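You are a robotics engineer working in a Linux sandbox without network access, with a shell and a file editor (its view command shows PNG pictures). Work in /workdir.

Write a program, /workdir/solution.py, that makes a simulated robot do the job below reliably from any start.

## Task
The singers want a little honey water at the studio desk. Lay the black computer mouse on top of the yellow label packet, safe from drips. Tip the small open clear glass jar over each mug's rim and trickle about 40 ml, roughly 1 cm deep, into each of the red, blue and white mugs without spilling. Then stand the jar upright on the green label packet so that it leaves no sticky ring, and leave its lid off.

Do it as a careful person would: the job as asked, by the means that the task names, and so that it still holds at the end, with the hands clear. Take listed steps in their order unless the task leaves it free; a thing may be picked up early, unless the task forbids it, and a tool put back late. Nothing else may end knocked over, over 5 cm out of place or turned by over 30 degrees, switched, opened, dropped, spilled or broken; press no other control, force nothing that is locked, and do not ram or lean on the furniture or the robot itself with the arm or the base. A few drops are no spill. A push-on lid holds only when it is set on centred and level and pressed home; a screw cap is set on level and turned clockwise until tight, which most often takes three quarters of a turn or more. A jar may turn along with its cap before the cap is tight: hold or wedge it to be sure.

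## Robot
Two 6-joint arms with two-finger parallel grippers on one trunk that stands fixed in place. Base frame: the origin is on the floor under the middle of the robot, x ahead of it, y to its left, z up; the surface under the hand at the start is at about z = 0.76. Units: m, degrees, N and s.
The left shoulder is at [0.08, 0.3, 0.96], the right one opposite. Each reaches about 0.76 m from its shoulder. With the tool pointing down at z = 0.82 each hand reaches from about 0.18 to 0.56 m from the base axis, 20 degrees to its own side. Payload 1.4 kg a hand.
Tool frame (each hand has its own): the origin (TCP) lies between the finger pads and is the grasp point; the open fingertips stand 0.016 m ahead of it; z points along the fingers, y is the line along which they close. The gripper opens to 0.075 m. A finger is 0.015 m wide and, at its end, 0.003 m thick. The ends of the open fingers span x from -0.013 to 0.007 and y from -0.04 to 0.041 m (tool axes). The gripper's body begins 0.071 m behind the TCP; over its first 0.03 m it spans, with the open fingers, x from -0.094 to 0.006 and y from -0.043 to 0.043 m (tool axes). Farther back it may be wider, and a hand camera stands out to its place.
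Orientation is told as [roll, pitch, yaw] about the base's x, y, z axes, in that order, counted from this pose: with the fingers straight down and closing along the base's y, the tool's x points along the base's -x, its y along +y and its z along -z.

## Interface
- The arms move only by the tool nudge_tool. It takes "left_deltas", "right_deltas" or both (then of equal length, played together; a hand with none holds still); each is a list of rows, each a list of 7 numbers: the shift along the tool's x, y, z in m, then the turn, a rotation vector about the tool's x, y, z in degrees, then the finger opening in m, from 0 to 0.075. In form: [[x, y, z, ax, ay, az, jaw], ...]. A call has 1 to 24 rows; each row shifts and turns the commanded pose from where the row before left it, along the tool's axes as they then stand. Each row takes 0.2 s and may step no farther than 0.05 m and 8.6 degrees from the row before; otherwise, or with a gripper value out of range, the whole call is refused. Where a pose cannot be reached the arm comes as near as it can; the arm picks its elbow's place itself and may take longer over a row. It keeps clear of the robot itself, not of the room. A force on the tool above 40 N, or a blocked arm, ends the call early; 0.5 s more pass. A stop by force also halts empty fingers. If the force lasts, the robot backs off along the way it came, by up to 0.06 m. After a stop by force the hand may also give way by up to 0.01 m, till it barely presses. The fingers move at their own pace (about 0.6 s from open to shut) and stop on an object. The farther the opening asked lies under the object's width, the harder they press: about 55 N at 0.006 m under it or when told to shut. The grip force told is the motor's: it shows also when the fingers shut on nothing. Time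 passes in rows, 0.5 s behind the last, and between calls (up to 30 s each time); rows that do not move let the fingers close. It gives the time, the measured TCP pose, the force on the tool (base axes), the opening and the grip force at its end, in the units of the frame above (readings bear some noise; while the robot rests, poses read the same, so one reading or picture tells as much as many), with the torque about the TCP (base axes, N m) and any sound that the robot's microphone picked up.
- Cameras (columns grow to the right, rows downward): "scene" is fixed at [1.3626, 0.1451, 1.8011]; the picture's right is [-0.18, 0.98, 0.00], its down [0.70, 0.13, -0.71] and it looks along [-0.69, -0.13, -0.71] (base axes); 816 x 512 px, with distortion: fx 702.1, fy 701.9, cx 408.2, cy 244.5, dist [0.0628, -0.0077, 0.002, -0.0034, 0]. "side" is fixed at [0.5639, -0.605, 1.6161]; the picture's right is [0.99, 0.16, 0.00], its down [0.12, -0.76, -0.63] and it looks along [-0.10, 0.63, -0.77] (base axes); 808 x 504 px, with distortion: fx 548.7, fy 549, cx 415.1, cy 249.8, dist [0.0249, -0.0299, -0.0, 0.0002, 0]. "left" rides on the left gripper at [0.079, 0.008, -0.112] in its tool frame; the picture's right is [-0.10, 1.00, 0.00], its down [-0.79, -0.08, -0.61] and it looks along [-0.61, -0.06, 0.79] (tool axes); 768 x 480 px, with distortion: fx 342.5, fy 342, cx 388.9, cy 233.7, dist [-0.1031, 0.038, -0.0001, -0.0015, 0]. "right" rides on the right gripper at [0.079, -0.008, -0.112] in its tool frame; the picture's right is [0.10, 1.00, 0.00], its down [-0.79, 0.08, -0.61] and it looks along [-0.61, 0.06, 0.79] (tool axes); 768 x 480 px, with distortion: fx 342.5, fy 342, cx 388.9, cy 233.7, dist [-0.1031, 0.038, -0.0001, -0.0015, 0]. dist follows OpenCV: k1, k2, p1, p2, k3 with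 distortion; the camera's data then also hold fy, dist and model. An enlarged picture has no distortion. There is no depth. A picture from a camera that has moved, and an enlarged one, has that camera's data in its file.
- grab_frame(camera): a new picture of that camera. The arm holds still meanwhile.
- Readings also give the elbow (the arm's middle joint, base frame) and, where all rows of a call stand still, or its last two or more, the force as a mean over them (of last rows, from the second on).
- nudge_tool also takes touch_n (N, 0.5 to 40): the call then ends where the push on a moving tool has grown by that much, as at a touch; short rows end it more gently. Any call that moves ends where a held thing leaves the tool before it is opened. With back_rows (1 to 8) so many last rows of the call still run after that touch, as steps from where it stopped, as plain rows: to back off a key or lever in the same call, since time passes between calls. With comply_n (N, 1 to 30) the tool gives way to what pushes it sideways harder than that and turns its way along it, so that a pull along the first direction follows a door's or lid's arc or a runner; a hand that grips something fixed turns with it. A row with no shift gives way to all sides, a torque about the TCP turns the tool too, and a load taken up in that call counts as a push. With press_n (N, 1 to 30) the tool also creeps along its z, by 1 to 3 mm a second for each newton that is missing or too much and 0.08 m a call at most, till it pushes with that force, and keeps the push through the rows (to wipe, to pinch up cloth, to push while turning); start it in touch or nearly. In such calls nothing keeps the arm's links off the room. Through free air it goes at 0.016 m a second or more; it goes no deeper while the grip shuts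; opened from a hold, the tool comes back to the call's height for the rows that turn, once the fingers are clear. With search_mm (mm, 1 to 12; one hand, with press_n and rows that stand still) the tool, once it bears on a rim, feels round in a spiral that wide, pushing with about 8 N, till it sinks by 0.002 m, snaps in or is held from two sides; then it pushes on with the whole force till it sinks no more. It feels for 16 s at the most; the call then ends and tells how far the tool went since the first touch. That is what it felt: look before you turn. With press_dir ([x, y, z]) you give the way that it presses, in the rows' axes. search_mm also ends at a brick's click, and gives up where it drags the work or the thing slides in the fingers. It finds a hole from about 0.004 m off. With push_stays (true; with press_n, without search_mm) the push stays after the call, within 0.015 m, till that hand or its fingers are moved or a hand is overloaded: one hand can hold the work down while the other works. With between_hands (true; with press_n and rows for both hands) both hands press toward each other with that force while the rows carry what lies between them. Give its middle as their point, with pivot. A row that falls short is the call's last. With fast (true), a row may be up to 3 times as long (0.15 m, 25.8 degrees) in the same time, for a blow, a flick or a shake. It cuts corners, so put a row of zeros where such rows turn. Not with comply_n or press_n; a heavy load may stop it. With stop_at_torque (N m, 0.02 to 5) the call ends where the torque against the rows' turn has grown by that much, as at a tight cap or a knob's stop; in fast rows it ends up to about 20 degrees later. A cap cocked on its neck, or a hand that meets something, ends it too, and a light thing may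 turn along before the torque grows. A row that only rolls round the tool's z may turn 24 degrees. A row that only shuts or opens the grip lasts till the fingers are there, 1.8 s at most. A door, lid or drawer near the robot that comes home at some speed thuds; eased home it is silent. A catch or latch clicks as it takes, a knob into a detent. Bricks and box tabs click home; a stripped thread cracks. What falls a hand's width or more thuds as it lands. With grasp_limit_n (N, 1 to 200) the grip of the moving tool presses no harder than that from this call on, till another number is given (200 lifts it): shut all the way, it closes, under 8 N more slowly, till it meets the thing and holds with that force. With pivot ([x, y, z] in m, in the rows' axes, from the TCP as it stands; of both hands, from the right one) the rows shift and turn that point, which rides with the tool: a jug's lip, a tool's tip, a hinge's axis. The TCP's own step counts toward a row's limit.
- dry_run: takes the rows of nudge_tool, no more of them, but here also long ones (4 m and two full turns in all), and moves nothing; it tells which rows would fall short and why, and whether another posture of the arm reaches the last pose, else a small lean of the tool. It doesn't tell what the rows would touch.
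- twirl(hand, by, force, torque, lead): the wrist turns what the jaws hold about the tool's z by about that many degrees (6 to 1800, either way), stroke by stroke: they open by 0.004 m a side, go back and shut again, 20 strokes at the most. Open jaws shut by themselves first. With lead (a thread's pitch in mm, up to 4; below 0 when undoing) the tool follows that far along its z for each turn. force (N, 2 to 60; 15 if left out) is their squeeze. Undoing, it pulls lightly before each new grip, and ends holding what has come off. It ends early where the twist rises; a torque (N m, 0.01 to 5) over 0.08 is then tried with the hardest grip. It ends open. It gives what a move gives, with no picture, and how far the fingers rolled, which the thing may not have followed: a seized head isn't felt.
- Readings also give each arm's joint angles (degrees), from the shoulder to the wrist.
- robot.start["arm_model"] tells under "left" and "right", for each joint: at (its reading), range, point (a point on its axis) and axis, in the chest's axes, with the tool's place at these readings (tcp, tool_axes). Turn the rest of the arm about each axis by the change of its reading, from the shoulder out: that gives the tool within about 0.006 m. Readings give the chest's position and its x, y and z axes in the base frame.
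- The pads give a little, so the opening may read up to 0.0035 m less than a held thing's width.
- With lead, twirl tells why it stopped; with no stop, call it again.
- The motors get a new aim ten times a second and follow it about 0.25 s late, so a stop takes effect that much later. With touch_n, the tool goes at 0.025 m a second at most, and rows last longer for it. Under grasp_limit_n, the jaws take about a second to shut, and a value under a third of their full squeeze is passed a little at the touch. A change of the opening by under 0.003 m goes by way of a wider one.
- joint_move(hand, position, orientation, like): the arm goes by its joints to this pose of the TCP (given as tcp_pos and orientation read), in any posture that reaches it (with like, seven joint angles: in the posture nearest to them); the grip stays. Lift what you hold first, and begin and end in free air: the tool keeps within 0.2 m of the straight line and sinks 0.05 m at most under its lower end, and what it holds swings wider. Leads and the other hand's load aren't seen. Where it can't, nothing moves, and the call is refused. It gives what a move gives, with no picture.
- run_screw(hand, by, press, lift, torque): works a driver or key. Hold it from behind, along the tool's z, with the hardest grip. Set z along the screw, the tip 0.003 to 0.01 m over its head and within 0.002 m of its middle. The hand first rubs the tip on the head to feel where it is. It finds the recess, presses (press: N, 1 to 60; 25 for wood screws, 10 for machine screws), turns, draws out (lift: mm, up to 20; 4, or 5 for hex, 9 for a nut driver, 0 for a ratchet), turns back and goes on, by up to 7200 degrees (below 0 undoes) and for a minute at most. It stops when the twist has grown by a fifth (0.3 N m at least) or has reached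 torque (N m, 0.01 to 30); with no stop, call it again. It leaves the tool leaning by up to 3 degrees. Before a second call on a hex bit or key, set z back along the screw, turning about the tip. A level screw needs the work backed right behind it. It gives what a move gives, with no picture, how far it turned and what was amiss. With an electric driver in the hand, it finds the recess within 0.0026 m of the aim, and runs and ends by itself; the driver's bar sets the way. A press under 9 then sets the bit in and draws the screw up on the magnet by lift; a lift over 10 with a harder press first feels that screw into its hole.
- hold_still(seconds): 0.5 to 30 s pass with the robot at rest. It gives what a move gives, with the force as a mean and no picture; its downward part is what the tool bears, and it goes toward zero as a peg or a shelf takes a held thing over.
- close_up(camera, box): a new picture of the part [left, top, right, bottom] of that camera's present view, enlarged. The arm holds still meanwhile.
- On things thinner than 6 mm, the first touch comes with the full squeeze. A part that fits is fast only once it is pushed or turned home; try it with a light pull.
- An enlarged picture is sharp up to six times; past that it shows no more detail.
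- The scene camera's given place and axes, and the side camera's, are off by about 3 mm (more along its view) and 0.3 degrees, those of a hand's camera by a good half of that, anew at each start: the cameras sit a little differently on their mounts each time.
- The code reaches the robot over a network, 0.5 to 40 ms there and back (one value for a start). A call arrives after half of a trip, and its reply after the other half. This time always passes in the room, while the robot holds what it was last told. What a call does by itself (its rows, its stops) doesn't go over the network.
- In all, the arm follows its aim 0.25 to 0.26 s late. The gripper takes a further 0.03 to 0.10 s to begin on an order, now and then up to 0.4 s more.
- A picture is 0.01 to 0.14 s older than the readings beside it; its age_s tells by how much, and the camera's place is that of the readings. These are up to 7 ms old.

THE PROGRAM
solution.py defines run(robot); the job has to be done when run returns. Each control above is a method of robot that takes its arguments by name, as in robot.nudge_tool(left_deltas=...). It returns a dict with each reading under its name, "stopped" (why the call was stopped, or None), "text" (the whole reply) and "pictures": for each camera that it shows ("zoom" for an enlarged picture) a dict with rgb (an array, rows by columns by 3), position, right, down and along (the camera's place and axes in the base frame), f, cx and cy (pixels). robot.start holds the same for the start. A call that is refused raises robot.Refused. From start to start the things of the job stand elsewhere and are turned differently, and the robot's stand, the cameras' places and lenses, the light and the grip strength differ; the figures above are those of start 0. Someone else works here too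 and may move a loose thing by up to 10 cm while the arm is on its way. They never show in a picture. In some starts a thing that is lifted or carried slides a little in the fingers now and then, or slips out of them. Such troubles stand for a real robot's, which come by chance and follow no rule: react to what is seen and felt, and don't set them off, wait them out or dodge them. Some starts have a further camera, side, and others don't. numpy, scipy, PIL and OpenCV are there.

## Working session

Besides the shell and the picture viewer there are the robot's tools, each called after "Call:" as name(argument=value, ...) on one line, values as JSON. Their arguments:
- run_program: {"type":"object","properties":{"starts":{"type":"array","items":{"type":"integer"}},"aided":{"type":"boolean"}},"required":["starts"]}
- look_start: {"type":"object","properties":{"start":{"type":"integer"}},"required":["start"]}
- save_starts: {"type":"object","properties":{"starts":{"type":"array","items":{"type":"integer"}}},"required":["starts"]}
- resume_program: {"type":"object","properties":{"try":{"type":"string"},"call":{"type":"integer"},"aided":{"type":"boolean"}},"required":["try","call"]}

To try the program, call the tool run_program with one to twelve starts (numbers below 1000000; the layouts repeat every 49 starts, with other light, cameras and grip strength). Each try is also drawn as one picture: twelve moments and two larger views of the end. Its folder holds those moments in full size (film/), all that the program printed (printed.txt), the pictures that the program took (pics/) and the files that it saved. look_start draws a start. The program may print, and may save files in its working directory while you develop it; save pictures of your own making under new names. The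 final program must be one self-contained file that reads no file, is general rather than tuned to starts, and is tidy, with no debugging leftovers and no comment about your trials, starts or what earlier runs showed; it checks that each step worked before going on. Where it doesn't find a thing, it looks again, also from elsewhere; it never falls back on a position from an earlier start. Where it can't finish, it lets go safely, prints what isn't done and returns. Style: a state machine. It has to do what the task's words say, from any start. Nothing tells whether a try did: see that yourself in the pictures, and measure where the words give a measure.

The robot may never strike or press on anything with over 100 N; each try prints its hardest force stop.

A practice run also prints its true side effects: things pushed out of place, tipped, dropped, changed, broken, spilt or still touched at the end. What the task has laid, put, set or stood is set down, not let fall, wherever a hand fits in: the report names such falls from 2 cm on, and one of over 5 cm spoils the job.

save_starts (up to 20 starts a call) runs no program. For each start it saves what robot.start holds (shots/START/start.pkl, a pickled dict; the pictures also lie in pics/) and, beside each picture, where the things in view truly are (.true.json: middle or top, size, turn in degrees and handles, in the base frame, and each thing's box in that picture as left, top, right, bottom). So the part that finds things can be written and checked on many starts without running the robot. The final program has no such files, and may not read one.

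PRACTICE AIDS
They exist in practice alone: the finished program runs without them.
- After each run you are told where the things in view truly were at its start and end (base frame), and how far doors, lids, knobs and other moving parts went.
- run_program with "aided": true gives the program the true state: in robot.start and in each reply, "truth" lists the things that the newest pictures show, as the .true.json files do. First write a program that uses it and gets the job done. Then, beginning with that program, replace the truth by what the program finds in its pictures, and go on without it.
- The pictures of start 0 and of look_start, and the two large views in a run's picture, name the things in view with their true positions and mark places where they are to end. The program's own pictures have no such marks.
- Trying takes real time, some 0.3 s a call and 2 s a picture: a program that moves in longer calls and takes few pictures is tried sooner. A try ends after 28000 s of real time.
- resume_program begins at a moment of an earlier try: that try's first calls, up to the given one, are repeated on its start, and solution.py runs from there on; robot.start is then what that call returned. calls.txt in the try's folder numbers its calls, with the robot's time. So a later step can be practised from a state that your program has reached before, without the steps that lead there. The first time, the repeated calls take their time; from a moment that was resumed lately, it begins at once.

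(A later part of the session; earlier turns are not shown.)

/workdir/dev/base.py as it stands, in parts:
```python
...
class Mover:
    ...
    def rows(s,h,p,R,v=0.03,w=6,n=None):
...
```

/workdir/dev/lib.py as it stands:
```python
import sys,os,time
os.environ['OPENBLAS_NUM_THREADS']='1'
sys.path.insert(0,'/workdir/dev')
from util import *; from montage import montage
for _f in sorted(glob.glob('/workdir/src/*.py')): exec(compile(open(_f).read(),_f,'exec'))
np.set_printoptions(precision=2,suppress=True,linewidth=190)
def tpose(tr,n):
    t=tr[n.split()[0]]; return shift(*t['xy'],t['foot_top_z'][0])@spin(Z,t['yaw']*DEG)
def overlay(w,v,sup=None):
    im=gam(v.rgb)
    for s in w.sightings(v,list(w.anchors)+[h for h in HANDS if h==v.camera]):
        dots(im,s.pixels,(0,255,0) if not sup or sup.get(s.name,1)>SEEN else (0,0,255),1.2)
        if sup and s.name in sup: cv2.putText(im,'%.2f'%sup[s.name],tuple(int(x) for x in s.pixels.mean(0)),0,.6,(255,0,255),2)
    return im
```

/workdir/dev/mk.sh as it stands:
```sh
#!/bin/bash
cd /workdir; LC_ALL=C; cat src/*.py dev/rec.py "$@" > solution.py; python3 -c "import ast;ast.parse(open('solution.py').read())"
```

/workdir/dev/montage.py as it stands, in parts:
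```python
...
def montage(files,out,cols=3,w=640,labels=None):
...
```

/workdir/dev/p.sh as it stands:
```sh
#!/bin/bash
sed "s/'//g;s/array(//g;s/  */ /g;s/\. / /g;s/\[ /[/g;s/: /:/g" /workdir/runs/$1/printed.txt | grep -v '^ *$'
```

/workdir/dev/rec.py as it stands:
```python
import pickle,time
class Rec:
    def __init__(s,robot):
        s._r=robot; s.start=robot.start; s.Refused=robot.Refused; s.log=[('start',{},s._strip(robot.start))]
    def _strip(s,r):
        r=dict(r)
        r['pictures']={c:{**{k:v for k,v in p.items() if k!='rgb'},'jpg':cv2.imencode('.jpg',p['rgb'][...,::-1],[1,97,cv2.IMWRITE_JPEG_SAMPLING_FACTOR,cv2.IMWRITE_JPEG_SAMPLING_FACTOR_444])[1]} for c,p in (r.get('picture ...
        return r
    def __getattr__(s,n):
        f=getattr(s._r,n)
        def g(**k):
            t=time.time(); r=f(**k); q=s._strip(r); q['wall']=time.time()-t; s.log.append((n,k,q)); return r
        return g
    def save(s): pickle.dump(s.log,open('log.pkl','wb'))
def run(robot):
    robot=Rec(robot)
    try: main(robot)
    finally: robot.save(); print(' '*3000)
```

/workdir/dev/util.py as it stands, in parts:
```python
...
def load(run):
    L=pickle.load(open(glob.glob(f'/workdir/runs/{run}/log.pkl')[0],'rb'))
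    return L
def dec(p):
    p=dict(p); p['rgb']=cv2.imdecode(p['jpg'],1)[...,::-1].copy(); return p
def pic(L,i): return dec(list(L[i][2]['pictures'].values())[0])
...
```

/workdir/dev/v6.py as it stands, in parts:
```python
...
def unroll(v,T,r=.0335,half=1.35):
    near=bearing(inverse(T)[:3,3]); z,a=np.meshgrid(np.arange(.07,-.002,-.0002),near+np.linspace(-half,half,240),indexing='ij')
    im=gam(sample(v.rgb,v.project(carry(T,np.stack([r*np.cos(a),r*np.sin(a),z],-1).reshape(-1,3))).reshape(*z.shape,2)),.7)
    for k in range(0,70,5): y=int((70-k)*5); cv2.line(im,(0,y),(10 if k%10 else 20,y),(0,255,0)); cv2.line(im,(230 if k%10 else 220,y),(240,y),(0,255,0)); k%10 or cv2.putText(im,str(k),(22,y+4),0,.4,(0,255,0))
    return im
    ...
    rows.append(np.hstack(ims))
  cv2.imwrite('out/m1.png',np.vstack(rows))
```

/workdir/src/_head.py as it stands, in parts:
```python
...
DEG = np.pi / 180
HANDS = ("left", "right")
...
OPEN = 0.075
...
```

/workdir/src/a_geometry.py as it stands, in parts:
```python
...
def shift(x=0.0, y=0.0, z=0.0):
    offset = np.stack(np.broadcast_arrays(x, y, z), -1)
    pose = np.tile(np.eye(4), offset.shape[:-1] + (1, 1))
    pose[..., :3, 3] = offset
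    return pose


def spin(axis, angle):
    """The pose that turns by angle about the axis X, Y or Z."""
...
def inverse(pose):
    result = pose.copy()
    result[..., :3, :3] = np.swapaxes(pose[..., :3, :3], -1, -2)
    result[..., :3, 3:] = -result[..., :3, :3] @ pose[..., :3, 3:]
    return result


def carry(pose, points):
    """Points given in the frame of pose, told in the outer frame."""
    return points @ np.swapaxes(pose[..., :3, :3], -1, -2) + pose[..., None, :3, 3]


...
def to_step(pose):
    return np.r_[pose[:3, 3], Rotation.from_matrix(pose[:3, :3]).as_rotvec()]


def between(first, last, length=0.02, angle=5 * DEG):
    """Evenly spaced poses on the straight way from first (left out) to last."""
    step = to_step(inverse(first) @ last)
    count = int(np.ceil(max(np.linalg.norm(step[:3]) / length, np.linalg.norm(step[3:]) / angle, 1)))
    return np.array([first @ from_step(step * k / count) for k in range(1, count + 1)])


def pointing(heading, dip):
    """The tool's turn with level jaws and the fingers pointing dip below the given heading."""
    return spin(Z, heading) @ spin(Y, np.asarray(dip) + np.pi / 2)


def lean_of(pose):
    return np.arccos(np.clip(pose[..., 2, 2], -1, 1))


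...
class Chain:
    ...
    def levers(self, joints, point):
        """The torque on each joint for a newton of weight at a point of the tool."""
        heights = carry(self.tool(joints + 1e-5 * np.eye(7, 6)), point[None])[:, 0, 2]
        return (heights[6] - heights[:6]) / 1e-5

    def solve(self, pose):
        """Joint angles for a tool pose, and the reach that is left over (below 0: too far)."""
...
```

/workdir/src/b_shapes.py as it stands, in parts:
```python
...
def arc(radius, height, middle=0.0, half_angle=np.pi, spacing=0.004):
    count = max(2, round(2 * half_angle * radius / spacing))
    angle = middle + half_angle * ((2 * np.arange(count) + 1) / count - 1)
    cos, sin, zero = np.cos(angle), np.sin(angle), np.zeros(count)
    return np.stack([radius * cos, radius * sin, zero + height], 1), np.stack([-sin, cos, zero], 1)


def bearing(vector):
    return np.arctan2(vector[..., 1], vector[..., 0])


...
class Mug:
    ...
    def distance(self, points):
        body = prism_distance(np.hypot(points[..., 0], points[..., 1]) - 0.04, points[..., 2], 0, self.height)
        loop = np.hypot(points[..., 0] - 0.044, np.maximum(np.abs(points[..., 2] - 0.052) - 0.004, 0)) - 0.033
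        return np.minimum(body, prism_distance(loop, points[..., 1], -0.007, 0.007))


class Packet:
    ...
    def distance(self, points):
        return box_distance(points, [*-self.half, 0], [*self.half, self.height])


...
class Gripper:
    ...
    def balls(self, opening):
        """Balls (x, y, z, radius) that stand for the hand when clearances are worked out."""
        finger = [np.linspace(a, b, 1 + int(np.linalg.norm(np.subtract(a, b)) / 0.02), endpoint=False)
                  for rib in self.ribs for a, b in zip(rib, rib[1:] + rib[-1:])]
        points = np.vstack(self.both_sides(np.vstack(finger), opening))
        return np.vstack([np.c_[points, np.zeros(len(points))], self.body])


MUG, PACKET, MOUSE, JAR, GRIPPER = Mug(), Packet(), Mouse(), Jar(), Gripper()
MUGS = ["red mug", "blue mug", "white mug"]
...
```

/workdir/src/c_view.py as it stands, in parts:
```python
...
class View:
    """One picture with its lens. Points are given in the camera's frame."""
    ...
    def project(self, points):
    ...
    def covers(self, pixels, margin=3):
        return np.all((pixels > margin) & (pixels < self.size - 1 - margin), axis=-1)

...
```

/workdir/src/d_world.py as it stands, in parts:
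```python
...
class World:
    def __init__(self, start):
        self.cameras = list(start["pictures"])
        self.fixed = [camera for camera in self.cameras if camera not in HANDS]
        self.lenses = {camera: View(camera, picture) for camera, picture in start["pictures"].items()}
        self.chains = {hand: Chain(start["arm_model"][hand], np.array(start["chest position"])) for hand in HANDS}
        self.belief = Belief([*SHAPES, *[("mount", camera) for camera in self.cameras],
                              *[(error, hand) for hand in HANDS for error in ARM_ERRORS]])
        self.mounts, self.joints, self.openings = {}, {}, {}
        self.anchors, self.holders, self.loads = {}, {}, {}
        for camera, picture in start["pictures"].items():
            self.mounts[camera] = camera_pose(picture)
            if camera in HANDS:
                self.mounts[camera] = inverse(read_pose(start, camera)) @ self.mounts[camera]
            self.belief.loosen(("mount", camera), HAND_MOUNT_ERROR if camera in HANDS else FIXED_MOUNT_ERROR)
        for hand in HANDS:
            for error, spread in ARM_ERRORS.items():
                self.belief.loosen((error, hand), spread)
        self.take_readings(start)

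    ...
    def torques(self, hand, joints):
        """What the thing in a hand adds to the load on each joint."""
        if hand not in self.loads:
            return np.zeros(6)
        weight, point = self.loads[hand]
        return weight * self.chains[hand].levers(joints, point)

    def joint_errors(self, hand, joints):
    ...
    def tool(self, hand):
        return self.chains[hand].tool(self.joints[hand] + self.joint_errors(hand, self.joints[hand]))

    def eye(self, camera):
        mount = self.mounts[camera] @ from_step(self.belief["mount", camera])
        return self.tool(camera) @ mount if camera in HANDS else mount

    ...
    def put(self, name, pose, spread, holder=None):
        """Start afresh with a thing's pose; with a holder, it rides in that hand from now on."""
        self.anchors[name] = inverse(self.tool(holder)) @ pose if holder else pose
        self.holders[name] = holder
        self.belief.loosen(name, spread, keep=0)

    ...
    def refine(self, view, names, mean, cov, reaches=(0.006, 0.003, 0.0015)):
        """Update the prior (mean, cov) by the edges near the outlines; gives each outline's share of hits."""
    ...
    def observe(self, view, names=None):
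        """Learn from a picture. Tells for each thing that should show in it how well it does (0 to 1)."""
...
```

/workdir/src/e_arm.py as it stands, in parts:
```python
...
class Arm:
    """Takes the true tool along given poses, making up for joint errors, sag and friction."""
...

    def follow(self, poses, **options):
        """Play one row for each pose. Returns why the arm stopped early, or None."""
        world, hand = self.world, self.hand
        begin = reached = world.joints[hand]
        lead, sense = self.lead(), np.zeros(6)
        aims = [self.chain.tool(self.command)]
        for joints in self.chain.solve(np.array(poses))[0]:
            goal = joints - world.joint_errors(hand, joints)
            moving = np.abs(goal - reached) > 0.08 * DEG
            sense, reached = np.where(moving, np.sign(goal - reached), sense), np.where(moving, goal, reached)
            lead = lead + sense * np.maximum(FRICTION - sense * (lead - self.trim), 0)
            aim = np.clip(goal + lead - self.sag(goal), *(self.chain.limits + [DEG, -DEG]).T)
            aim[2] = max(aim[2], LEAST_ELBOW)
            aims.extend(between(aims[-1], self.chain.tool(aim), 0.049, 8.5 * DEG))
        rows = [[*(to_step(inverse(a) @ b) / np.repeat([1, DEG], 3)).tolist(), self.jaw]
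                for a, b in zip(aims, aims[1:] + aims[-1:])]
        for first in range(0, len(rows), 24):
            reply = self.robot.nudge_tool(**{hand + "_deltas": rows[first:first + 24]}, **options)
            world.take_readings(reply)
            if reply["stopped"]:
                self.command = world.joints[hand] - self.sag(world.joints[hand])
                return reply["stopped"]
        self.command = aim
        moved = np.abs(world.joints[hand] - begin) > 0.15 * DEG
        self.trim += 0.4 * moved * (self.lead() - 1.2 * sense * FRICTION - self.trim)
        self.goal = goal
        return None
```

```bash
cd /workdir && python3 - <<'E'
import re
p='src/e_arm.py'; s=open(p).read()
s=s.replace('''    def follow(self, poses, **options):
        """Play one row for each pose. Returns why the arm stopped early, or None."""''','''    def follow(self, poses, weight=None, **options):
        """Play one row for each pose, while the weight borne changes to the given one.

        Returns why the arm stopped early, or None."""''')
s=s.replace('''        for joints in self.chain.solve(np.array(poses))[0]:
''','''        weights = np.linspace(world.weights[hand], world.weights[hand] if weight is None else weight, len(poses) + 1)
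        for joints, borne in zip(self.chain.solve(np.array(poses))[0], weights[1:]):
            world.weights[hand] = borne
''')
open(p,'w').write(s)
p='src/d_world.py'; s=open(p).read()
s=s.replace('''        self.anchors, self.holders, self.loads = {}, {}, {}
''','''        self.anchors, self.holders = {}, {}
        self.weights, self.load_points = dict.fromkeys(HANDS, 0.0), dict.fromkeys(HANDS, np.zeros(3))
''')
s=s.replace('''        if hand not in self.loads:
            return np.zeros(6)
        weight, point = self.loads[hand]
        return weight * self.chains[hand].levers(joints, point)
''','''        return self.weights[hand] * self.chains[hand].levers(joints, self.load_points[hand])
''')
open(p,'w').write(s)
E
cat > dev/e6.py <<'E'
def named(T):
    g=lambda n:[t for t in T if t['name']==n]
    o={'mouse':g('computer mouse')[0],'jar':g('honey jar')[0]}
    o.update(zip(['yellow packet','green packet'],g('label packet'))); o.update(zip(MUGS,g('mug')))
    return {k:shift(*t['centre'][:2],t['foot_top_z'][0])@spin(Z,t['yaw']*DEG)@shift(-.019*(k in MUGS)) for k,t in o.items()}
VARS=[(15,5,9),(15,5,20),(3,5,9),(25,5,9),(15,5,4),(15,-8,20)]
def main(robot):
    import os,re
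    for var in range(99):
        try: os.mkdir('/tmp/var%d'%var); break
        except FileExistsError: pass
    phi,lip,speed=VARS[var%len(VARS)]; print('VARIANT',var,phi,lip,speed); phi*=DEG; dip=28*DEG; lip*=.001; zg=.045
    np.set_printoptions(precision=1,suppress=True,linewidth=190)
    w=World(robot.start); arms={h:Arm(robot,w,h) for h in HANDS}
    for n,p in named(robot.start['truth']).items(): w.put(n,p,[5e-4,5e-4,2e-4,1e-3,1e-3,.006])
    def rep(h,T,s):
        a=arms[h]; r=robot.log[-1][2]; r['dbg']=dict(goal=a.goal,cmd=a.command,trim=a.trim.copy(),load=(w.weights[h],w.load_points[h]))
        print(len(robot.log)-1,h[0],r['time'],'err',(w.tool(h)-T)[:3,3]*1000,'dq',(w.joints[h]-a.goal)/DEG,r[h+'_opening'],s or '',r.get('sound',''))
    def lin(h,T,**k): rep(h,T,arms[h].follow(between(w.tool(h),T,**k)))
    def go(h,T):
        c=w.chains[h]; q0,q1=c.solve(w.tool(h))[0],c.solve(T)[0]
        n=int(max(np.abs(q1-q0).sum()/(10*DEG),np.linalg.norm(to_step(inverse(w.tool(h))@T)[3:])/(6*DEG),np.abs(q1-q0)[:3].max()/(3.5*DEG)))+1
        rep(h,T,arms[h].follow(c.tool(q0+(q1-q0)*np.linspace(0,1,n+1)[1:,None])))
    def look(cam,held=False):
        r=robot.grab_frame(camera=cam); v=View(cam,r['pictures'][cam])
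        print('  look',len(robot.log)-1,cam,{k[0]:round(x,2) for k,x in w.observe(v,[n for n in w.anchors if held or not w.holders[n]]).items()},'lean %.1f'%(lean_of(w.pose('jar'))/DEG),[(x['tilt'],(carry(w.pose('jar'),np.array([[0,0,.048]]))[0]-x['centre'])*1000) for x in r['truth'] if x['name']=='honey jar'])
        robot.log[-1][2]['dbg']=dict(eye=w.eye(cam),poses={n:w.pose(n) for n in w.anchors})
        return v
    def zoom(cam,P,half):
        l=w.lenses[cam]; p=carry(inverse(w.eye(cam) if cam in HANDS else w.mounts[cam]),np.array([P]))[0]; u=l.project(p); s=half*l.focal[0]/p[2]
        box=np.r_[np.maximum(u-s,0),np.minimum(u+s,l.size)].astype(int).tolist()
        try: robot.close_up(camera=cam,box=box); robot.log[-1][2]['dbg']=dict(eye=w.eye(cam),poses={n:w.pose(n) for n in w.anchors})
        except robot.Refused as e: print(e)
    def park(h): go(h,shift(*w.chains[h].foot)@spin(Z,45*DEG*(1 if h=='left' else -1))@shift(.33,0,.06)@pointing(0,60*DEG))
    spots=[w.pose(n)[:3,3]+[0,-.02,.03] for n in MUGS]
    def record():
        for cam in w.fixed:
            for P in spots: zoom(cam,P,.09)
    for h in HANDS: lin(h,shift(z=.07)@w.tool(h)); park(h)
    record()
    h='right'; grasp=lambda: shift(*w.pose('jar')[:3,3])@shift(z=zg)@pointing(12*DEG,dip)@shift(z=-.004)
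    go(h,shift(z=.10)@grasp()@shift(z=-.08)@spin(Y,35*DEG)); v=look(h); w.refine(v,[h],w.belief.mean.copy(),w.belief.cov)
    for d in(.08,.04,.04,0): lin(h,grasp()@shift(z=-d),length=.01); look(h)
    arms[h].jaw=0.; T=w.tool(h); rep(h,T,arms[h].follow([T]*3))
    I=inverse(w.tool(h))@w.pose('jar'); c=carry(I,np.array([[0,0,zg]]))[0]; I=shift(c[0],0,c[2])@inverse(pointing(0,np.arctan2(-I[2,2],-I[0,2])))@shift(z=-zg)
    w.put('jar',w.tool(h)@I,[.002,1e-4,.002,1e-3,1.0*DEG,1e-3],h); look(h,True)
    mass=.33; w.load_points[h]=carry(inverse(w.tool(h))@w.pose('jar'),np.array([[0,0,.037]]))[0]
    rep(h,T,arms[h].follow([T]*3,9.81*mass))
    lin(h,shift(z=.115)@T,length=.008); look(h); zoom(h,carry(w.pose('jar'),np.array([[0,0,.04]]))[0],.05)
    def pose(name,t):
        M=w.pose(name); I=inverse(w.pose('jar'))@w.tool(h); hd=bearing(M[:3,3]-w.chains[h].foot)+100*DEG-phi*.5
        base=shift(*M[:3,3])@spin(Z,hd)@shift(lip-.012*max(t-68*DEG,0)/(18*DEG),0,.095)
        Js=base@shift(z=np.arange(.015,.13,.001))@spin(Y,t)@shift(-.026,0,-.096)@spin(Z,phi-90*DEG)
        gb=GRIPPER.balls(.07); cl=np.minimum(MUG.distance(carry(inverse(M)@Js,JAR.balls[:,:3])).min(1),(MUG.distance(carry(inverse(M)@Js@I,gb[:,:3]))-gb[:,3]).min(1))
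        return Js[np.argmax(cl>(.010 if t>45*DEG else .018))]@I
    for name,t0,t1 in(('red mug',52,69),('blue mug',61,77.5),('white mug',69,86)):
        M=w.pose(name)[:3,3]
        lin(h,pose(name,0),length=.015); look(h)
        Ts=[pose(name,t*DEG) for t in np.r_[np.arange(4,t0-2,4),t0-1,t0]]; rep(h,Ts[-1],arms[h].follow(Ts)); look(h)
        lin(h,pose(name,(t0+2)*DEG),angle=DEG); look(h); print('   lip over rim',carry(w.pose('jar'),arc(.026,.096)[0])[:,2].min()-.855)
        mass-=.04
        Ts=[pose(name,t*DEG) for t in np.linspace(t0+2,t1,int((t1-t0-2)/speed/.2+1.5))[1:]]; rep(h,Ts[-1],arms[h].follow(Ts[-23:],9.81*(mass+.015)))
        zoom('scene',M+[0,-.02,.10],.06); rep(h,Ts[-1],arms[h].follow([w.tool(h)],9.81*mass)); zoom('scene',M+[0,-.02,.10],.06); robot.hold_still(seconds=.7); zoom('scene',M+[0,-.02,.10],.06); look(h)
        Ts=[pose(name,t*DEG) for t in np.linspace(t1,0,18)[1:]]; rep(h,Ts[-1],arms[h].follow(Ts))
        look(h); zoom(h,carry(w.pose('jar'),np.array([[0,0,.04]]))[0],.05)
    K=w.pose('green packet')[:3,3]; I=inverse(w.pose('jar'))@w.tool(h); T=shift(*K)@shift(z=.02)@spin(Z,18*DEG-bearing(I[:3,2]))@I
    lin(h,shift(z=.10)@T,length=.015); look(h); lin(h,shift(z=.015)@T,length=.01); look(h)
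    for z in(.005,0): lin(h,shift(z=z)@T,length=.002)
    rep(h,T,arms[h].follow([T]*4,0.))
    look(h); arms[h].jaw=OPEN; T=w.tool(h); rep(h,T,arms[h].follow([T]*3)); w.put('jar',shift(*w.pose('jar')[:2,3],.78),[.003,.003,3e-4,1e-3,1e-3,1e-3]); look(h)
    lin(h,T@shift(z=-.05),length=.008); lin(h,shift(z=.13)@T@shift(z=-.05)); go(h,shift(z=.16)@T@shift(z=-.12)); park(h)
    record()
E
dev/mk.sh dev/e6.py; rm -rf /tmp/var*
```

```text
(no output)
```

Call:
run_program(starts=[0,49,98,147,196,245], aided=true)

```text
start 0: the program ran to its end; ended at 123 s after 95 calls; force stops 0; side effects: none; picture: runs/009_start0/film.png
truly, at the start (base frame, m): computer mouse middle [0.417, 0.274, 0.777], turned -49.0 degrees; label packet middle [0.399, 0.06, 0.77], turned -94.0 degrees; honey jar middle [0.511, -0.108, 0.808], turned 4.0 degrees; mug middle [0.558, 0.071, 0.807], turned -8.0 degrees; mug middle [0.624, -0.238, 0.807], turned 74.0 degrees; mug middle [0.434, -0.277, 0.807], turned 121.0 degrees; label packet middle [0.715, -0.006, 0.77], turned -54.0 degrees; enter key middle [0.526, 0.444, 0.779], slid to -0.0 (shut 0.0, open 0.002); lid middle [0.65, -0.35, 0.767], turned -90.0 degrees; space key middle [0.493, 0.591, 0.779], slid to -0.0 (shut 0.0, open 0.002); computer keyboard middle [0.535, 0.58, 0.772], turned -90.0 degrees; keyboard d five key middle [0.754, 0.337, 0.8], turned to -0.0 degrees (shut 0.0, open 2.0); keyboard g five key middle [0.754, 0.262, 0.8], turned to -0.0 degrees (shut 0.0, open 2.0); keyboard a five key middle [0.754, 0.237, 0.8], turned to -0.0 degrees (shut 0.0, open 2.0); keyboard e five key middle [0.763, 0.31, 0.8], turned to -0.0 degrees (shut 0.0, open 2.0); keyboard f five key middle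 [0.763, 0.289, 0.8], turned to -0.0 degrees (shut 0.0, open 2.0)
truly, at the end (base frame, m): computer mouse middle [0.417, 0.274, 0.777], turned -49.0 degrees; label packet middle [0.399, 0.06, 0.77], turned -94.0 degrees; honey jar middle [0.714, -0.005, 0.828], turned 10.0 degrees; mug middle [0.558, 0.071, 0.807], turned -8.0 degrees; mug middle [0.624, -0.238, 0.807], turned 74.0 degrees; mug middle [0.434, -0.277, 0.807], turned 121.0 degrees; label packet middle [0.715, -0.006, 0.77], turned -54.0 degrees; space key middle [0.493, 0.591, 0.779], slid to -0.0 (shut 0.0, open 0.002); enter key middle [0.526, 0.444, 0.779], slid to -0.0 (shut 0.0, open 0.002); computer keyboard middle [0.535, 0.58, 0.772], turned -90.0 degrees
truly, parts that move: enter key slides from 0 (shut) to 2 (open) mm: -0 at the start, -0 to -0 on the way, -0 at the end; space key slides from 0 (shut) to 2 (open) mm: -0 at the start, -0 to -0 on the way, -0 at the end; keyboard d five key turns from 0 (shut) to 2 (open) degrees: -0 at the start, -0 to -0 on the way, -0 at the end; keyboard g five key turns from 0 (shut) to 2 (open) degrees: -0 at the start, -0 to -0 on the way, -0 at the end; keyboard a five key turns from 0 (shut) to 2 (open) degrees: -0 at the start, -0 to -0 on the way, -0 at the end; keyboard e five key turns from 0 (shut) to 2 (open) degrees: -0 at the start, -0 to -0 on the way, -0 at the end; keyboard f five key turns from 0 (shut) to 2 (open) degrees: -0 at the start, -0 to -0 on the way, -0 at the end; keyboard c six key turns from 0 (shut) to 2 (open) degrees: -0 at the start, -0 to -0 on the way, -0 at the end

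start 49: the program ran to its end; ended at 118 s after 95 calls; force stops 0; side effects: none; picture: runs/009_start49/film.png
truly, at the start (base frame, m): computer mouse middle [0.417, 0.274, 0.777], turned -49.0 degrees; label packet middle [0.399, 0.06, 0.77], turned -94.0 degrees; honey jar middle [0.511, -0.108, 0.808], turned 4.0 degrees; mug middle [0.558, 0.071, 0.807], turned -8.0 degrees; mug middle [0.624, -0.238, 0.807], turned 74.0 degrees; mug middle [0.434, -0.277, 0.807], turned 121.0 degrees; label packet middle [0.715, -0.006, 0.77], turned -54.0 degrees; enter key middle [0.526, 0.444, 0.779], slid to -0.0 (shut 0.0, open 0.002); lid middle [0.65, -0.35, 0.767], turned -90.0 degrees; space key middle [0.493, 0.591, 0.779], slid to -0.0 (shut 0.0, open 0.002); desk writing board middle [0.608, -0.153, 0.679], slid to 0.0 (shut 0.0, open 0.32); computer keyboard middle [0.535, 0.58, 0.772], turned -90.0 degrees; keyboard g five key middle [0.754, 0.262, 0.8], turned to -0.0 degrees (shut 0.0, open 2.0); keyboard d five key middle [0.754, 0.337, 0.8], turned to -0.0 degrees (shut 0.0, open 2.0); keyboard a five key middle [0.754, 0.237, 0.8], turned to -0.0 degrees (shut 0.0, open 2.0); keyboard f five key middle [0.763, 0.289, 0.8], turned to -0.0 degrees (shut 0.0, open 2.0)
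truly, at the end (base frame, m): computer mouse middle [0.417, 0.274, 0.777], turned -49.0 degrees; label packet middle [0.399, 0.06, 0.77], turned -94.0 degrees; honey jar middle [0.714, -0.004, 0.828], turned 10.0 degrees; mug middle [0.558, 0.071, 0.807], turned -8.0 degrees; mug middle [0.624, -0.238, 0.807], turned 74.0 degrees; mug middle [0.434, -0.277, 0.807], turned 121.0 degrees; label packet middle [0.715, -0.006, 0.77], turned -54.0 degrees; space key middle [0.493, 0.591, 0.779], slid to -0.0 (shut 0.0, open 0.002); enter key middle [0.526, 0.444, 0.779], slid to -0.0 (shut 0.0, open 0.002); computer keyboard middle [0.535, 0.58, 0.772], turned -90.0 degrees
truly, parts that move: enter key slides from 0 (shut) to 2 (open) mm: -0 at the start, -0 to -0 on the way, -0 at the end; space key slides from 0 (shut) to 2 (open) mm: -0 at the start, -0 to -0 on the way, -0 at the end; desk writing board slides from 0 (shut) to 320 (open) mm: 0 at the start, 0 to 0 on the way, 0 at the end; keyboard g five key turns from 0 (shut) to 2 (open) degrees: -0 at the start, -0 to -0 on the way, -0 at the end; keyboard d five key turns from 0 (shut) to 2 (open) degrees: -0 at the start, -0 to -0 on the way, -0 at the end; keyboard a five key turns from 0 (shut) to 2 (open) degrees: -0 at the start, -0 to -0 on the way, -0 at the end; keyboard f five key turns from 0 (shut) to 2 (open) degrees: -0 at the start, -0 to -0 on the way, -0 at the end; keyboard c six key turns from 0 (shut) to 2 (open) degrees: -0 at the start, -0 to -0 on the way, -0 at the end

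start 98: the program ran to its end; ended at 124 s after 95 calls; force stops 0; side effects: none; picture: runs/009_start98/film.png
truly, at the start (base frame, m): computer mouse middle [0.417, 0.274, 0.777], turned -49.0 degrees; label packet middle [0.399, 0.06, 0.77], turned -94.0 degrees; honey jar middle [0.511, -0.108, 0.808], turned 4.0 degrees; mug middle [0.558, 0.071, 0.807], turned -8.0 degrees; mug middle [0.624, -0.238, 0.807], turned 74.0 degrees; mug middle [0.434, -0.277, 0.807], turned 121.0 degrees; label packet middle [0.715, -0.006, 0.77], turned -54.0 degrees; enter key middle [0.526, 0.444, 0.779], slid to -0.0 (shut 0.0, open 0.002); lid middle [0.65, -0.35, 0.767], turned -90.0 degrees; space key middle [0.493, 0.591, 0.779], slid to -0.0 (shut 0.0, open 0.002); computer keyboard middle [0.535, 0.58, 0.772], turned -90.0 degrees; keyboard d five key middle [0.754, 0.337, 0.8], turned to -0.0 degrees (shut 0.0, open 2.0); keyboard g five key middle [0.754, 0.262, 0.8], turned to -0.0 degrees (shut 0.0, open 2.0); keyboard a five key middle [0.754, 0.237, 0.8], turned to -0.0 degrees (shut 0.0, open 2.0); keyboard e five key middle [0.763, 0.31, 0.8], turned to -0.0 degrees (shut 0.0, open 2.0); keyboard f five key middle [0.763, 0.289, 0.8], turned to -0.0 degrees (shut 0.0, open 2.0)
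truly, at the end (base frame, m): computer mouse middle [0.417, 0.274, 0.777], turned -49.0 degrees; label packet middle [0.399, 0.06, 0.77], turned -94.0 degrees; honey jar middle [0.716, -0.005, 0.828], turned 9.0 degrees; mug middle [0.558, 0.071, 0.807], turned -8.0 degrees; mug middle [0.624, -0.238, 0.807], turned 74.0 degrees; mug middle [0.434, -0.277, 0.807], turned 121.0 degrees; label packet middle [0.715, -0.006, 0.77], turned -55.0 degrees; space key middle [0.493, 0.591, 0.779], slid to -0.0 (shut 0.0, open 0.002); enter key middle [0.526, 0.444, 0.779], slid to -0.0 (shut 0.0, open 0.002); computer keyboard middle [0.535, 0.58, 0.772], turned -90.0 degrees
truly, parts that move: enter key slides from 0 (shut) to 2 (open) mm: -0 at the start, -0 to -0 on the way, -0 at the end; space key slides from 0 (shut) to 2 (open) mm: -0 at the start, -0 to -0 on the way, -0 at the end; keyboard d five key turns from 0 (shut) to 2 (open) degrees: -0 at the start, -0 to -0 on the way, -0 at the end; keyboard g five key turns from 0 (shut) to 2 (open) degrees: -0 at the start, -0 to -0 on the way, -0 at the end; keyboard a five key turns from 0 (shut) to 2 (open) degrees: -0 at the start, -0 to -0 on the way, -0 at the end; keyboard e five key turns from 0 (shut) to 2 (open) degrees: -0 at the start, -0 to -0 on the way, -0 at the end; keyboard f five key turns from 0 (shut) to 2 (open) degrees: -0 at the start, -0 to -0 on the way, -0 at the end; keyboard c six key turns from 0 (shut) to 2 (open) degrees: -0 at the start, -0 to -0 on the way, -0 at the end

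start 147: the program ran to its end; ended at 120 s after 95 calls; force stops 0; side effects: none; picture: runs/009_start147/film.png
truly, at the start (base frame, m): computer mouse middle [0.417, 0.274, 0.777], turned -49.0 degrees; label packet middle [0.399, 0.06, 0.77], turned -94.0 degrees; honey jar middle [0.511, -0.108, 0.808], turned 4.0 degrees; mug middle [0.558, 0.071, 0.807], turned -8.0 degrees; mug middle [0.624, -0.238, 0.807], turned 74.0 degrees; mug middle [0.434, -0.277, 0.807], turned 121.0 degrees; label packet middle [0.715, -0.006, 0.77], turned -54.0 degrees; enter key middle [0.526, 0.444, 0.779], slid to -0.0 (shut 0.0, open 0.002); lid middle [0.65, -0.35, 0.767], turned -90.0 degrees; space key middle [0.493, 0.591, 0.779], slid to -0.0 (shut 0.0, open 0.002); computer keyboard middle [0.535, 0.58, 0.772], turned -90.0 degrees; keyboard g five key middle [0.754, 0.262, 0.8], turned to -0.0 degrees (shut 0.0, open 2.0); keyboard d five key middle [0.754, 0.337, 0.8], turned to -0.0 degrees (shut 0.0, open 2.0); keyboard a five key middle [0.754, 0.237, 0.8], turned to -0.0 degrees (shut 0.0, open 2.0); keyboard f five key middle [0.763, 0.289, 0.8], turned to -0.0 degrees (shut 0.0, open 2.0); keyboard e five key middle [0.763, 0.31, 0.8], turned to -0.0 degrees (shut 0.0, open 2.0)
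truly, at the end (base frame, m): computer mouse middle [0.417, 0.274, 0.777], turned -49.0 degrees; label packet middle [0.399, 0.06, 0.77], turned -94.0 degrees; honey jar middle [0.718, -0.004, 0.828], turned 9.0 degrees; mug middle [0.558, 0.071, 0.807], turned -8.0 degrees; mug middle [0.624, -0.238, 0.807], turned 74.0 degrees; mug middle [0.437, -0.278, 0.807], turned 121.0 degrees; label packet middle [0.715, -0.006, 0.77], turned -54.0 degrees; space key middle [0.493, 0.591, 0.779], slid to -0.0 (shut 0.0, open 0.002); enter key middle [0.526, 0.444, 0.779], slid to -0.0 (shut 0.0, open 0.002); computer keyboard middle [0.535, 0.58, 0.772], turned -90.0 degrees
truly, parts that move: enter key slides from 0 (shut) to 2 (open) mm: -0 at the start, -0 to -0 on the way, -0 at the end; space key slides from 0 (shut) to 2 (open) mm: -0 at the start, -0 to -0 on the way, -0 at the end; keyboard g five key turns from 0 (shut) to 2 (open) degrees: -0 at the start, -0 to -0 on the way, -0 at the end; keyboard d five key turns from 0 (shut) to 2 (open) degrees: -0 at the start, -0 to -0 on the way, -0 at the end; keyboard a five key turns from 0 (shut) to 2 (open) degrees: -0 at the start, -0 to -0 on the way, -0 at the end; keyboard f five key turns from 0 (shut) to 2 (open) degrees: -0 at the start, -0 to -0 on the way, -0 at the end; keyboard e five key turns from 0 (shut) to 2 (open) degrees: -0 at the start, -0 to -0 on the way, -0 at the end; keyboard c six key turns from 0 (shut) to 2 (open) degrees: -0 at the start, -0 to -0 on the way, -0 at the end

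start 196: the program ran to its end; ended at 122 s after 95 calls; force stops 0; side effects: none; picture: runs/009_start196/film.png
truly, at the start (base frame, m): computer mouse middle [0.417, 0.274, 0.777], turned -49.0 degrees; label packet middle [0.399, 0.06, 0.77], turned -94.0 degrees; honey jar middle [0.511, -0.108, 0.808], turned 4.0 degrees; mug middle [0.558, 0.071, 0.807], turned -8.0 degrees; mug middle [0.624, -0.238, 0.807], turned 74.0 degrees; mug middle [0.434, -0.277, 0.807], turned 121.0 degrees; label packet middle [0.715, -0.006, 0.77], turned -54.0 degrees; enter key middle [0.526, 0.444, 0.779], slid to -0.0 (shut 0.0, open 0.002); lid middle [0.65, -0.35, 0.767], turned -90.0 degrees; space key middle [0.493, 0.591, 0.779], slid to -0.0 (shut 0.0, open 0.002); computer keyboard middle [0.535, 0.58, 0.772], turned -90.0 degrees; keyboard g five key middle [0.754, 0.262, 0.8], turned to -0.0 degrees (shut 0.0, open 2.0); keyboard d five key middle [0.754, 0.337, 0.8], turned to -0.0 degrees (shut 0.0, open 2.0); keyboard a five key middle [0.754, 0.237, 0.8], turned to -0.0 degrees (shut 0.0, open 2.0); keyboard f five key middle [0.763, 0.289, 0.8], turned to -0.0 degrees (shut 0.0, open 2.0); keyboard e five key middle [0.763, 0.31, 0.8], turned to -0.0 degrees (shut 0.0, open 2.0)
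truly, at the end (base frame, m): computer mouse middle [0.417, 0.274, 0.777], turned -49.0 degrees; label packet middle [0.399, 0.06, 0.77], turned -94.0 degrees; honey jar middle [0.729, 0.0, 0.828], turned 2.0 degrees; mug middle [0.558, 0.071, 0.807], turned -8.0 degrees; mug middle [0.624, -0.238, 0.807], turned 74.0 degrees; mug middle [0.434, -0.277, 0.807], turned 121.0 degrees; label packet middle [0.715, -0.006, 0.77], turned -55.0 degrees; space key middle [0.493, 0.591, 0.779], slid to -0.0 (shut 0.0, open 0.002); enter key middle [0.526, 0.444, 0.779], slid to -0.0 (shut 0.0, open 0.002); computer keyboard middle [0.535, 0.58, 0.772], turned -90.0 degrees
truly, parts that move: enter key slides from 0 (shut) to 2 (open) mm: -0 at the start, -0 to -0 on the way, -0 at the end; space key slides from 0 (shut) to 2 (open) mm: -0 at the start, -0 to -0 on the way, -0 at the end; keyboard g five key turns from 0 (shut) to 2 (open) degrees: -0 at the start, -0 to -0 on the way, -0 at the end; keyboard d five key turns from 0 (shut) to 2 (open) degrees: -0 at the start, -0 to -0 on the way, -0 at the end; keyboard a five key turns from 0 (shut) to 2 (open) degrees: -0 at the start, -0 to -0 on the way, -0 at the end; keyboard f five key turns from 0 (shut) to 2 (open) degrees: -0 at the start, -0 to -0 on the way, -0 at the end; keyboard e five key turns from 0 (shut) to 2 (open) degrees: -0 at the start, -0 to -0 on the way, -0 at the end; keyboard c six key turns from 0 (shut) to 2 (open) degrees: -0 at the start, -0 to -0 on the way, -0 at the end

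start 245: the program ran to its end; ended at 129 s after 95 calls; force stops 0; side effects: none; picture: runs/009_start245/film.png
truly, at the start (base frame, m): computer mouse middle [0.417, 0.274, 0.777], turned -49.0 degrees; label packet middle [0.399, 0.06, 0.77], turned -94.0 degrees; honey jar middle [0.511, -0.108, 0.808], turned 4.0 degrees; mug middle [0.558, 0.071, 0.807], turned -8.0 degrees; mug middle [0.624, -0.238, 0.807], turned 74.0 degrees; mug middle [0.434, -0.277, 0.807], turned 121.0 degrees; label packet middle [0.715, -0.006, 0.77], turned -54.0 degrees; enter key middle [0.526, 0.444, 0.779], slid to -0.0 (shut 0.0, open 0.002); lid middle [0.65, -0.35, 0.767], turned -90.0 degrees; space key middle [0.493, 0.591, 0.779], slid to -0.0 (shut 0.0, open 0.002); computer keyboard middle [0.535, 0.58, 0.772], turned -90.0 degrees; keyboard g five key middle [0.754, 0.262, 0.8], turned to -0.0 degrees (shut 0.0, open 2.0); keyboard d five key middle [0.754, 0.337, 0.8], turned to -0.0 degrees (shut 0.0, open 2.0); keyboard a five key middle [0.754, 0.237, 0.8], turned to -0.0 degrees (shut 0.0, open 2.0); keyboard f five key middle [0.763, 0.289, 0.8], turned to -0.0 degrees (shut 0.0, open 2.0); keyboard e five key middle [0.763, 0.31, 0.8], turned to -0.0 degrees (shut 0.0, open 2.0)
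truly, at the end (base frame, m): computer mouse middle [0.417, 0.274, 0.777], turned -49.0 degrees; label packet middle [0.399, 0.06, 0.77], turned -94.0 degrees; honey jar middle [0.717, -0.007, 0.828], turned 5.0 degrees; mug middle [0.558, 0.071, 0.807], turned -8.0 degrees; mug middle [0.624, -0.238, 0.807], turned 74.0 degrees; mug middle [0.434, -0.277, 0.807], turned 121.0 degrees; label packet middle [0.715, -0.006, 0.77], turned -54.0 degrees; space key middle [0.493, 0.591, 0.779], slid to -0.0 (shut 0.0, open 0.002); enter key middle [0.526, 0.444, 0.779], slid to -0.0 (shut 0.0, open 0.002); computer keyboard middle [0.535, 0.58, 0.772], turned -90.0 degrees
truly, parts that move: enter key slides from 0 (shut) to 2 (open) mm: -0 at the start, -0 to -0 on the way, -0 at the end; space key slides from 0 (shut) to 2 (open) mm: -0 at the start, -0 to -0 on the way, -0 at the end; keyboard g five key turns from 0 (shut) to 2 (open) degrees: -0 at the start, -0 to -0 on the way, -0 at the end; keyboard d five key turns from 0 (shut) to 2 (open) degrees: -0 at the start, -0 to -0 on the way, -0 at the end; keyboard a five key turns from 0 (shut) to 2 (open) degrees: -0 at the start, -0 to -0 on the way, -0 at the end; keyboard f five key turns from 0 (shut) to 2 (open) degrees: -0 at the start, -0 to -0 on the way, -0 at the end; keyboard e five key turns from 0 (shut) to 2 (open) degrees: -0 at the start, -0 to -0 on the way, -0 at the end; keyboard c six key turns from 0 (shut) to 2 (open) degrees: -0 at the start, -0 to -0 on the way, -0 at the end
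```

```bash
cd /workdir; grep -h VARIANT runs/009_start*/printed.txt; ls -d runs/009*; dev/p.sh 009_start196 | cut -c1-150; cat > dev/v7.py <<'E'
from lib import *
from v6 import unroll
run=sys.argv[1]; rows=[]; ims=[]; lb=[]
for d in sorted(glob.glob(f'/workdir/runs/{run}_start*')):
    L=load(os.path.basename(d)); tag=open(d+'/printed.txt').readline().strip()[8:]+' s'+d.split('start')[1]
    row=[]
    for i in [i for i,(n,k,r) in enumerate(L) if n=='close_up' and k['camera']=='right'][:4]:
        v=View('side',pic(L,i)); g=L[i][2]['dbg']
        st=dict(L[0][2]); st['pictures']={c:dec(p) for c,p in st['pictures'].items()}; st['pictures']['side']=st['pictures']['scene']; w=World(st); w.mounts['side']=g['eye']; w.put('jar',g['poses']['jar'],[1e-3,1e-3,4e-3,.02,.02,1e-4])
        w.hidden=lambda v,p,o=None:~v.covers(v.project(carry(inverse(w.eye('side')),p))); w.observe(v)
        row.append(unroll(v,inverse(w.eye('side'))@w.pose('jar')))
    row=np.hstack(row); cv2.putText(row,tag,(50,20),0,.6,(0,0,255),2); rows.append(row)
    z=[i for i,(n,k,r) in enumerate(L) if n=='close_up' and k['camera']=='scene']
    for a,b in zip(z[:3],z[-3:]):
        A,B=[cv2.GaussianBlur(np.log(pic(L,i)['rgb']+8.),(0,0),2) for i in(a,b)]; D=B-A; D-=np.median(D,(0,1))
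        ims.append(np.clip(128+500*D[...,::-1],0,255).astype(np.uint8)); lb.append(tag)
if len(rows)%2: rows.append(rows[0]*0)
cv2.imwrite('out/m1.png',np.vstack([np.hstack(rows[i:i+2]) for i in range(0,len(rows),2)]))
montage(ims,'out/m2.png',6,320,lb)
E
python3 dev/v7.py 009
```

```text
VARIANT 0 15 5 9
VARIANT 2 3 5 9
VARIANT 5 15 -8 20
VARIANT 4 15 5 4
VARIANT 1 15 5 20
VARIANT 3 25 5 9
runs/009_start0
runs/009_start147
runs/009_start196
runs/009_start245
runs/009_start49
runs/009_start98
VARIANT 5 15 -8 20
1 l 1.7 err [-0.2 -0.3 -1 ] dq [-0 0.4 -0.2 0.3 0 -0 ] 0.0749 
2 l 5.0 err [-0.5 -0.3 0.5] dq [-0 -0.2 0.1 0 0.1 0.1] 0.0749 
3 r 6.6 err [-1 -0.2 -1.3] dq [-0.1 0.1 0.2 -0 0.1 0 ] 0.0749 
4 r 9.9 err [0.9 0.5 0.7] dq [0.2 0.1 -0.2 0.2 -0.3 0.5] 0.0749 
11 r 15.3 err [1 1.7 2 ] dq [0.1 -0.5 0.5 -0.9 0.2 -0.3] 0.0749 
 look 12 right {g:0.98, r:0.93, b:0.89, j:0.87, y:0.97} lean 0.0 [(0, [0.4, -0.1, 0.1]))]
13 r 19.1 err [-1.3 -1 -1.2] dq [0.1 -0.1 -0.1 0.9 -0.5 0.2] 0.0749 
 look 14 right {r:0.71, b:0.73, j:0.83, g:0.74, w:0.72, y:0.97} lean 0.0 [(0, [0.3, -0.3, 0.1]))]
15 r 21.7 err [1.1 0.2 0.2] dq [-0.1 0.2 -0 -0.4 0.2 -0.2] 0.0749 
 look 16 right {r:0.7, b:0.74, j:0.87, g:0.89} lean 0.0 [(0, [0.3, -0.3, 0.1]))]
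17 r 23.4 err [1.1 0.2 0.3] dq [-0.1 0.2 -0.1 -0.3 0.1 -0.2] 0.0749 
 look 18 right {r:0.7, b:0.71, j:0.95, g:0.89} lean 0.0 [(0, [0.3, -0.3, 0.1]))]
19 r 25.6 err [0.1 0.1 0.3] dq [-0 -0.1 0.2 -0.3 0.2 -0 ] 0.0749 
 look 20 right {b:0.72, r:0.72, j:0.82} lean 0.0 [(0, [0.3, -0.3, 0.1]))]
21 r 27.6 err [0.3 -0.4 0.1] dq [-0 -0 -0 0 -0.1 0 ] 0.0686 
 look 22 right {r:0.7, b:0.73, j:0.81} lean 0.7 [(0, [0.9, -0.1, 0.2]))]
23 r 29.7 err [0 -0.2 1.3] dq [0 -0.1 0.3 -0.6 -0.1 -0 ] 0.0686 
24 r 33.5 err [1 -2 -5.8] dq [-0.3 0.6 0.2 -0.4 0.4 -0.3] 0.0686 
 look 25 right {g:0.98, r:0.85, b:0.91} lean 1.3 [(1, [1.5, -0.8, -0.2]))]
27 r 37.1 err [0.9 -1.3 4.5] dq [-0.1 -0.2 -0.3 0.7 0.2 -0.1] 0.0683 
 look 28 right {r:1.0, m:0.94} lean 0.7 [(0, [0.7, 1.4, -0.6]))]
29 r 41.2 err [-1 1.8 3.9] dq [0.2 -0.3 -0.3 0.7 -0.1 0.4] 0.0672 
 look 30 right {r:0.98, m:0.75} lean 51.5 [(50, [-0.1, 1.8, -0.4]))]
31 r 43.1 err [-0.2 0.4 -0.6] dq [-0 0 0.2 -0.3 0.3 -0.2] 0.0672 
 look 32 right {r:0.96, m:0.8, g:1.0} lean 54.2 [(53, [0.3, 2.6, 0 ]))]
 lip over rim 0.0510760375392999
33 r 45.3 err [-1.4 -0.7 -2 ] dq [-0 -0.2 0.2 0.5 0.2 0.3] 0.0672 
35 r 46.3 err [-1.1 -0.8 -2.8] dq [-0 0.2 0.1 -0.3 0 -0.3] 0.0672 
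 look 39 right {r:0.9, g:0.97} lean 69.0 [(67, [0.6, 2.2, -0.2]))]
40 r 52.3 err [2.3 -0.1 -0.4] dq [-0.1 0.3 -0.1 -0.4 -0.2 -0.3] 0.0672 
 look 41 right {r:0.94, m:0.94} lean 0.5 [(4, [0.4, 1.3, 1.1]))]
43 r 58.2 err [1.4 -2 0.9] dq [-0 0.2 -0.2 -0.2 -0.1 -0.5] 0.0672 
 look 44 right {g:0.99, b:0.72} lean 0.4 [(8, [2.2, -1.1, 6.2]))]
45 r 62.7 err [-0.1 -0.8 -3.4] dq [-0 0.2 -0 -0 0.1 0.1] 0.0672 
 look 46 right {b:0.81} lean 61.0 [(59, [1.6, 4 , 2.3]))]
47 r 64.3 err [-0 -0.1 -0.1] dq [-0 -0 0.1 -0 0.2 0.1] 0.0672 
 look 48 right {b:0.9} lean 62.9 [(61, [2.1, 3.7, 2.4]))]
 lip over rim 0.04118410899626135
49 r 66.2 err [0.7 -0.4 -1.5] dq [-0 0.3 -0.1 -0.1 0 0.1] 0.0672 
51 r 67.2 err [0.6 -0.3 -1.3] dq [0 -0 0 0 -0.1 -0.1] 0.0672 
 look 55 right {b:0.82} lean 77.6 [(75, [1.7, 3.7, 1.8]))]
56 r 73.1 err [1.1 -0.8 1 ] dq [0.1 -0.3 -0.1 0.2 -0.5 -0.4] 0.0672 
 look 57 right {g:0.99, b:0.8} lean 0.3 [(8, [1.6, -2 , 6.5]))]
59 r 76.8 err [1.4 -1.2 -1.9] dq [-0.2 0.6 -0.4 0.1 0.5 -0.3] 0.0672 
 look 60 right {g:0.71, r:0.91, w:0.69} lean 0.5 [(8, [3.7, -0.6, 5.7]))]
61 r 81.6 err [-0 -1.1 -0.4] dq [-0.1 -0 -0.1 0.1 0.5 0.1] 0.0672 
 look 62 right {w:0.91, g:0.71} lean 68.8 [(67, [2.3, 3.4, 2.1]))]
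63 r 83.4 err [0.1 -0 -0.6] dq [-0 0.2 0.1 -0.5 0 0.2] 0.0672 
 look 64 right {w:0.94} lean 71.0 [(69, [2.6, 2.9, 1.5]))]
 lip over rim 0.03366069450548137
65 r 85.2 err [-3.4 0.1 -1.5] dq [0.2 -0.6 0.4 0.9 -0.7 0.3] 0.0672 
67 r 86.2 err [-3 0.1 -0.9] dq [-0 0 -0 -0.3 0.1 0.1] 0.0672 
 look 71 right {w:0.87} lean 86.0 [(84, [3.2, 3.3, 0.8]))]
72 r 92.1 err [1.2 -0.6 -0.3] dq [0 -0 -0.1 -0.1 -0.2 -0.6] 0.0672 
 look 73 right {g:0.75, r:0.92, w:0.72} lean 0.3 [(8, [1.4, -0.6, 6.5]))]
76 r 99.7 err [0.5 -2 -1.4] dq [0.2 -1.5 3.1 -1.8 -0.2 0.3] 0.0672 
 look 77 right {} lean 0.2 [(8, [-0.4, -0.1, 7.6]))]
78 r 102.3 err [2 1.1 4.5] dq [0 0.2 -1 0.2 -0 0.1] 0.0672 
 look 79 right {g:0.95} lean 0.4 [(8, [0.3, -0.2, 5.5]))]
80 r 104.7 err [1.4 0.3 3 ] dq [-0 -0.2 0.1 -0.5 0.1 -0 ] 0.0672 
81 r 106.4 err [1.9 0.9 7.8] dq [-0 -0.6 0.1 -0.4 0.2 -0 ] 0.0672 
82 r 108.0 err [3.5 1.5 8.9] dq [0.1 -0.1 -1 -0.1 -0.5 0.1] 0.0672 
 look 83 right {g:0.99} lean 1.2 [(9, [0.9, -0.6, 5.4]))]
84 r 109.8 err [-0.9 -0.3 -6.1] dq [0 0.7 -0.4 0.3 0 0 ] 0.0749 
 look 85 right {g:1.0, j:0.82} lean 0.0 [(0, [-3.4, -1.6, -0.1]))]
86 r 112.3 err [-3 -2 -14.7] dq [-0.1 1.3 -0.1 0.7 -0.1 -0.1] 0.0749 
87 r 114.7 err [-1.8 2.4 4.3] dq [0.1 -0.6 0.5 -0.3 0.5 0.2] 0.0749 
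88 r 116.6 err [0.6 -1.1 -3.4] dq [-0.2 0.3 -0 0.2 0.3 -0.1] 0.0749 
89 r 121.6 err [0.6 -0.3 3.7] dq [0.1 -0.3 -0.4 0.1 -0.2 0 ] 0.0749 
```

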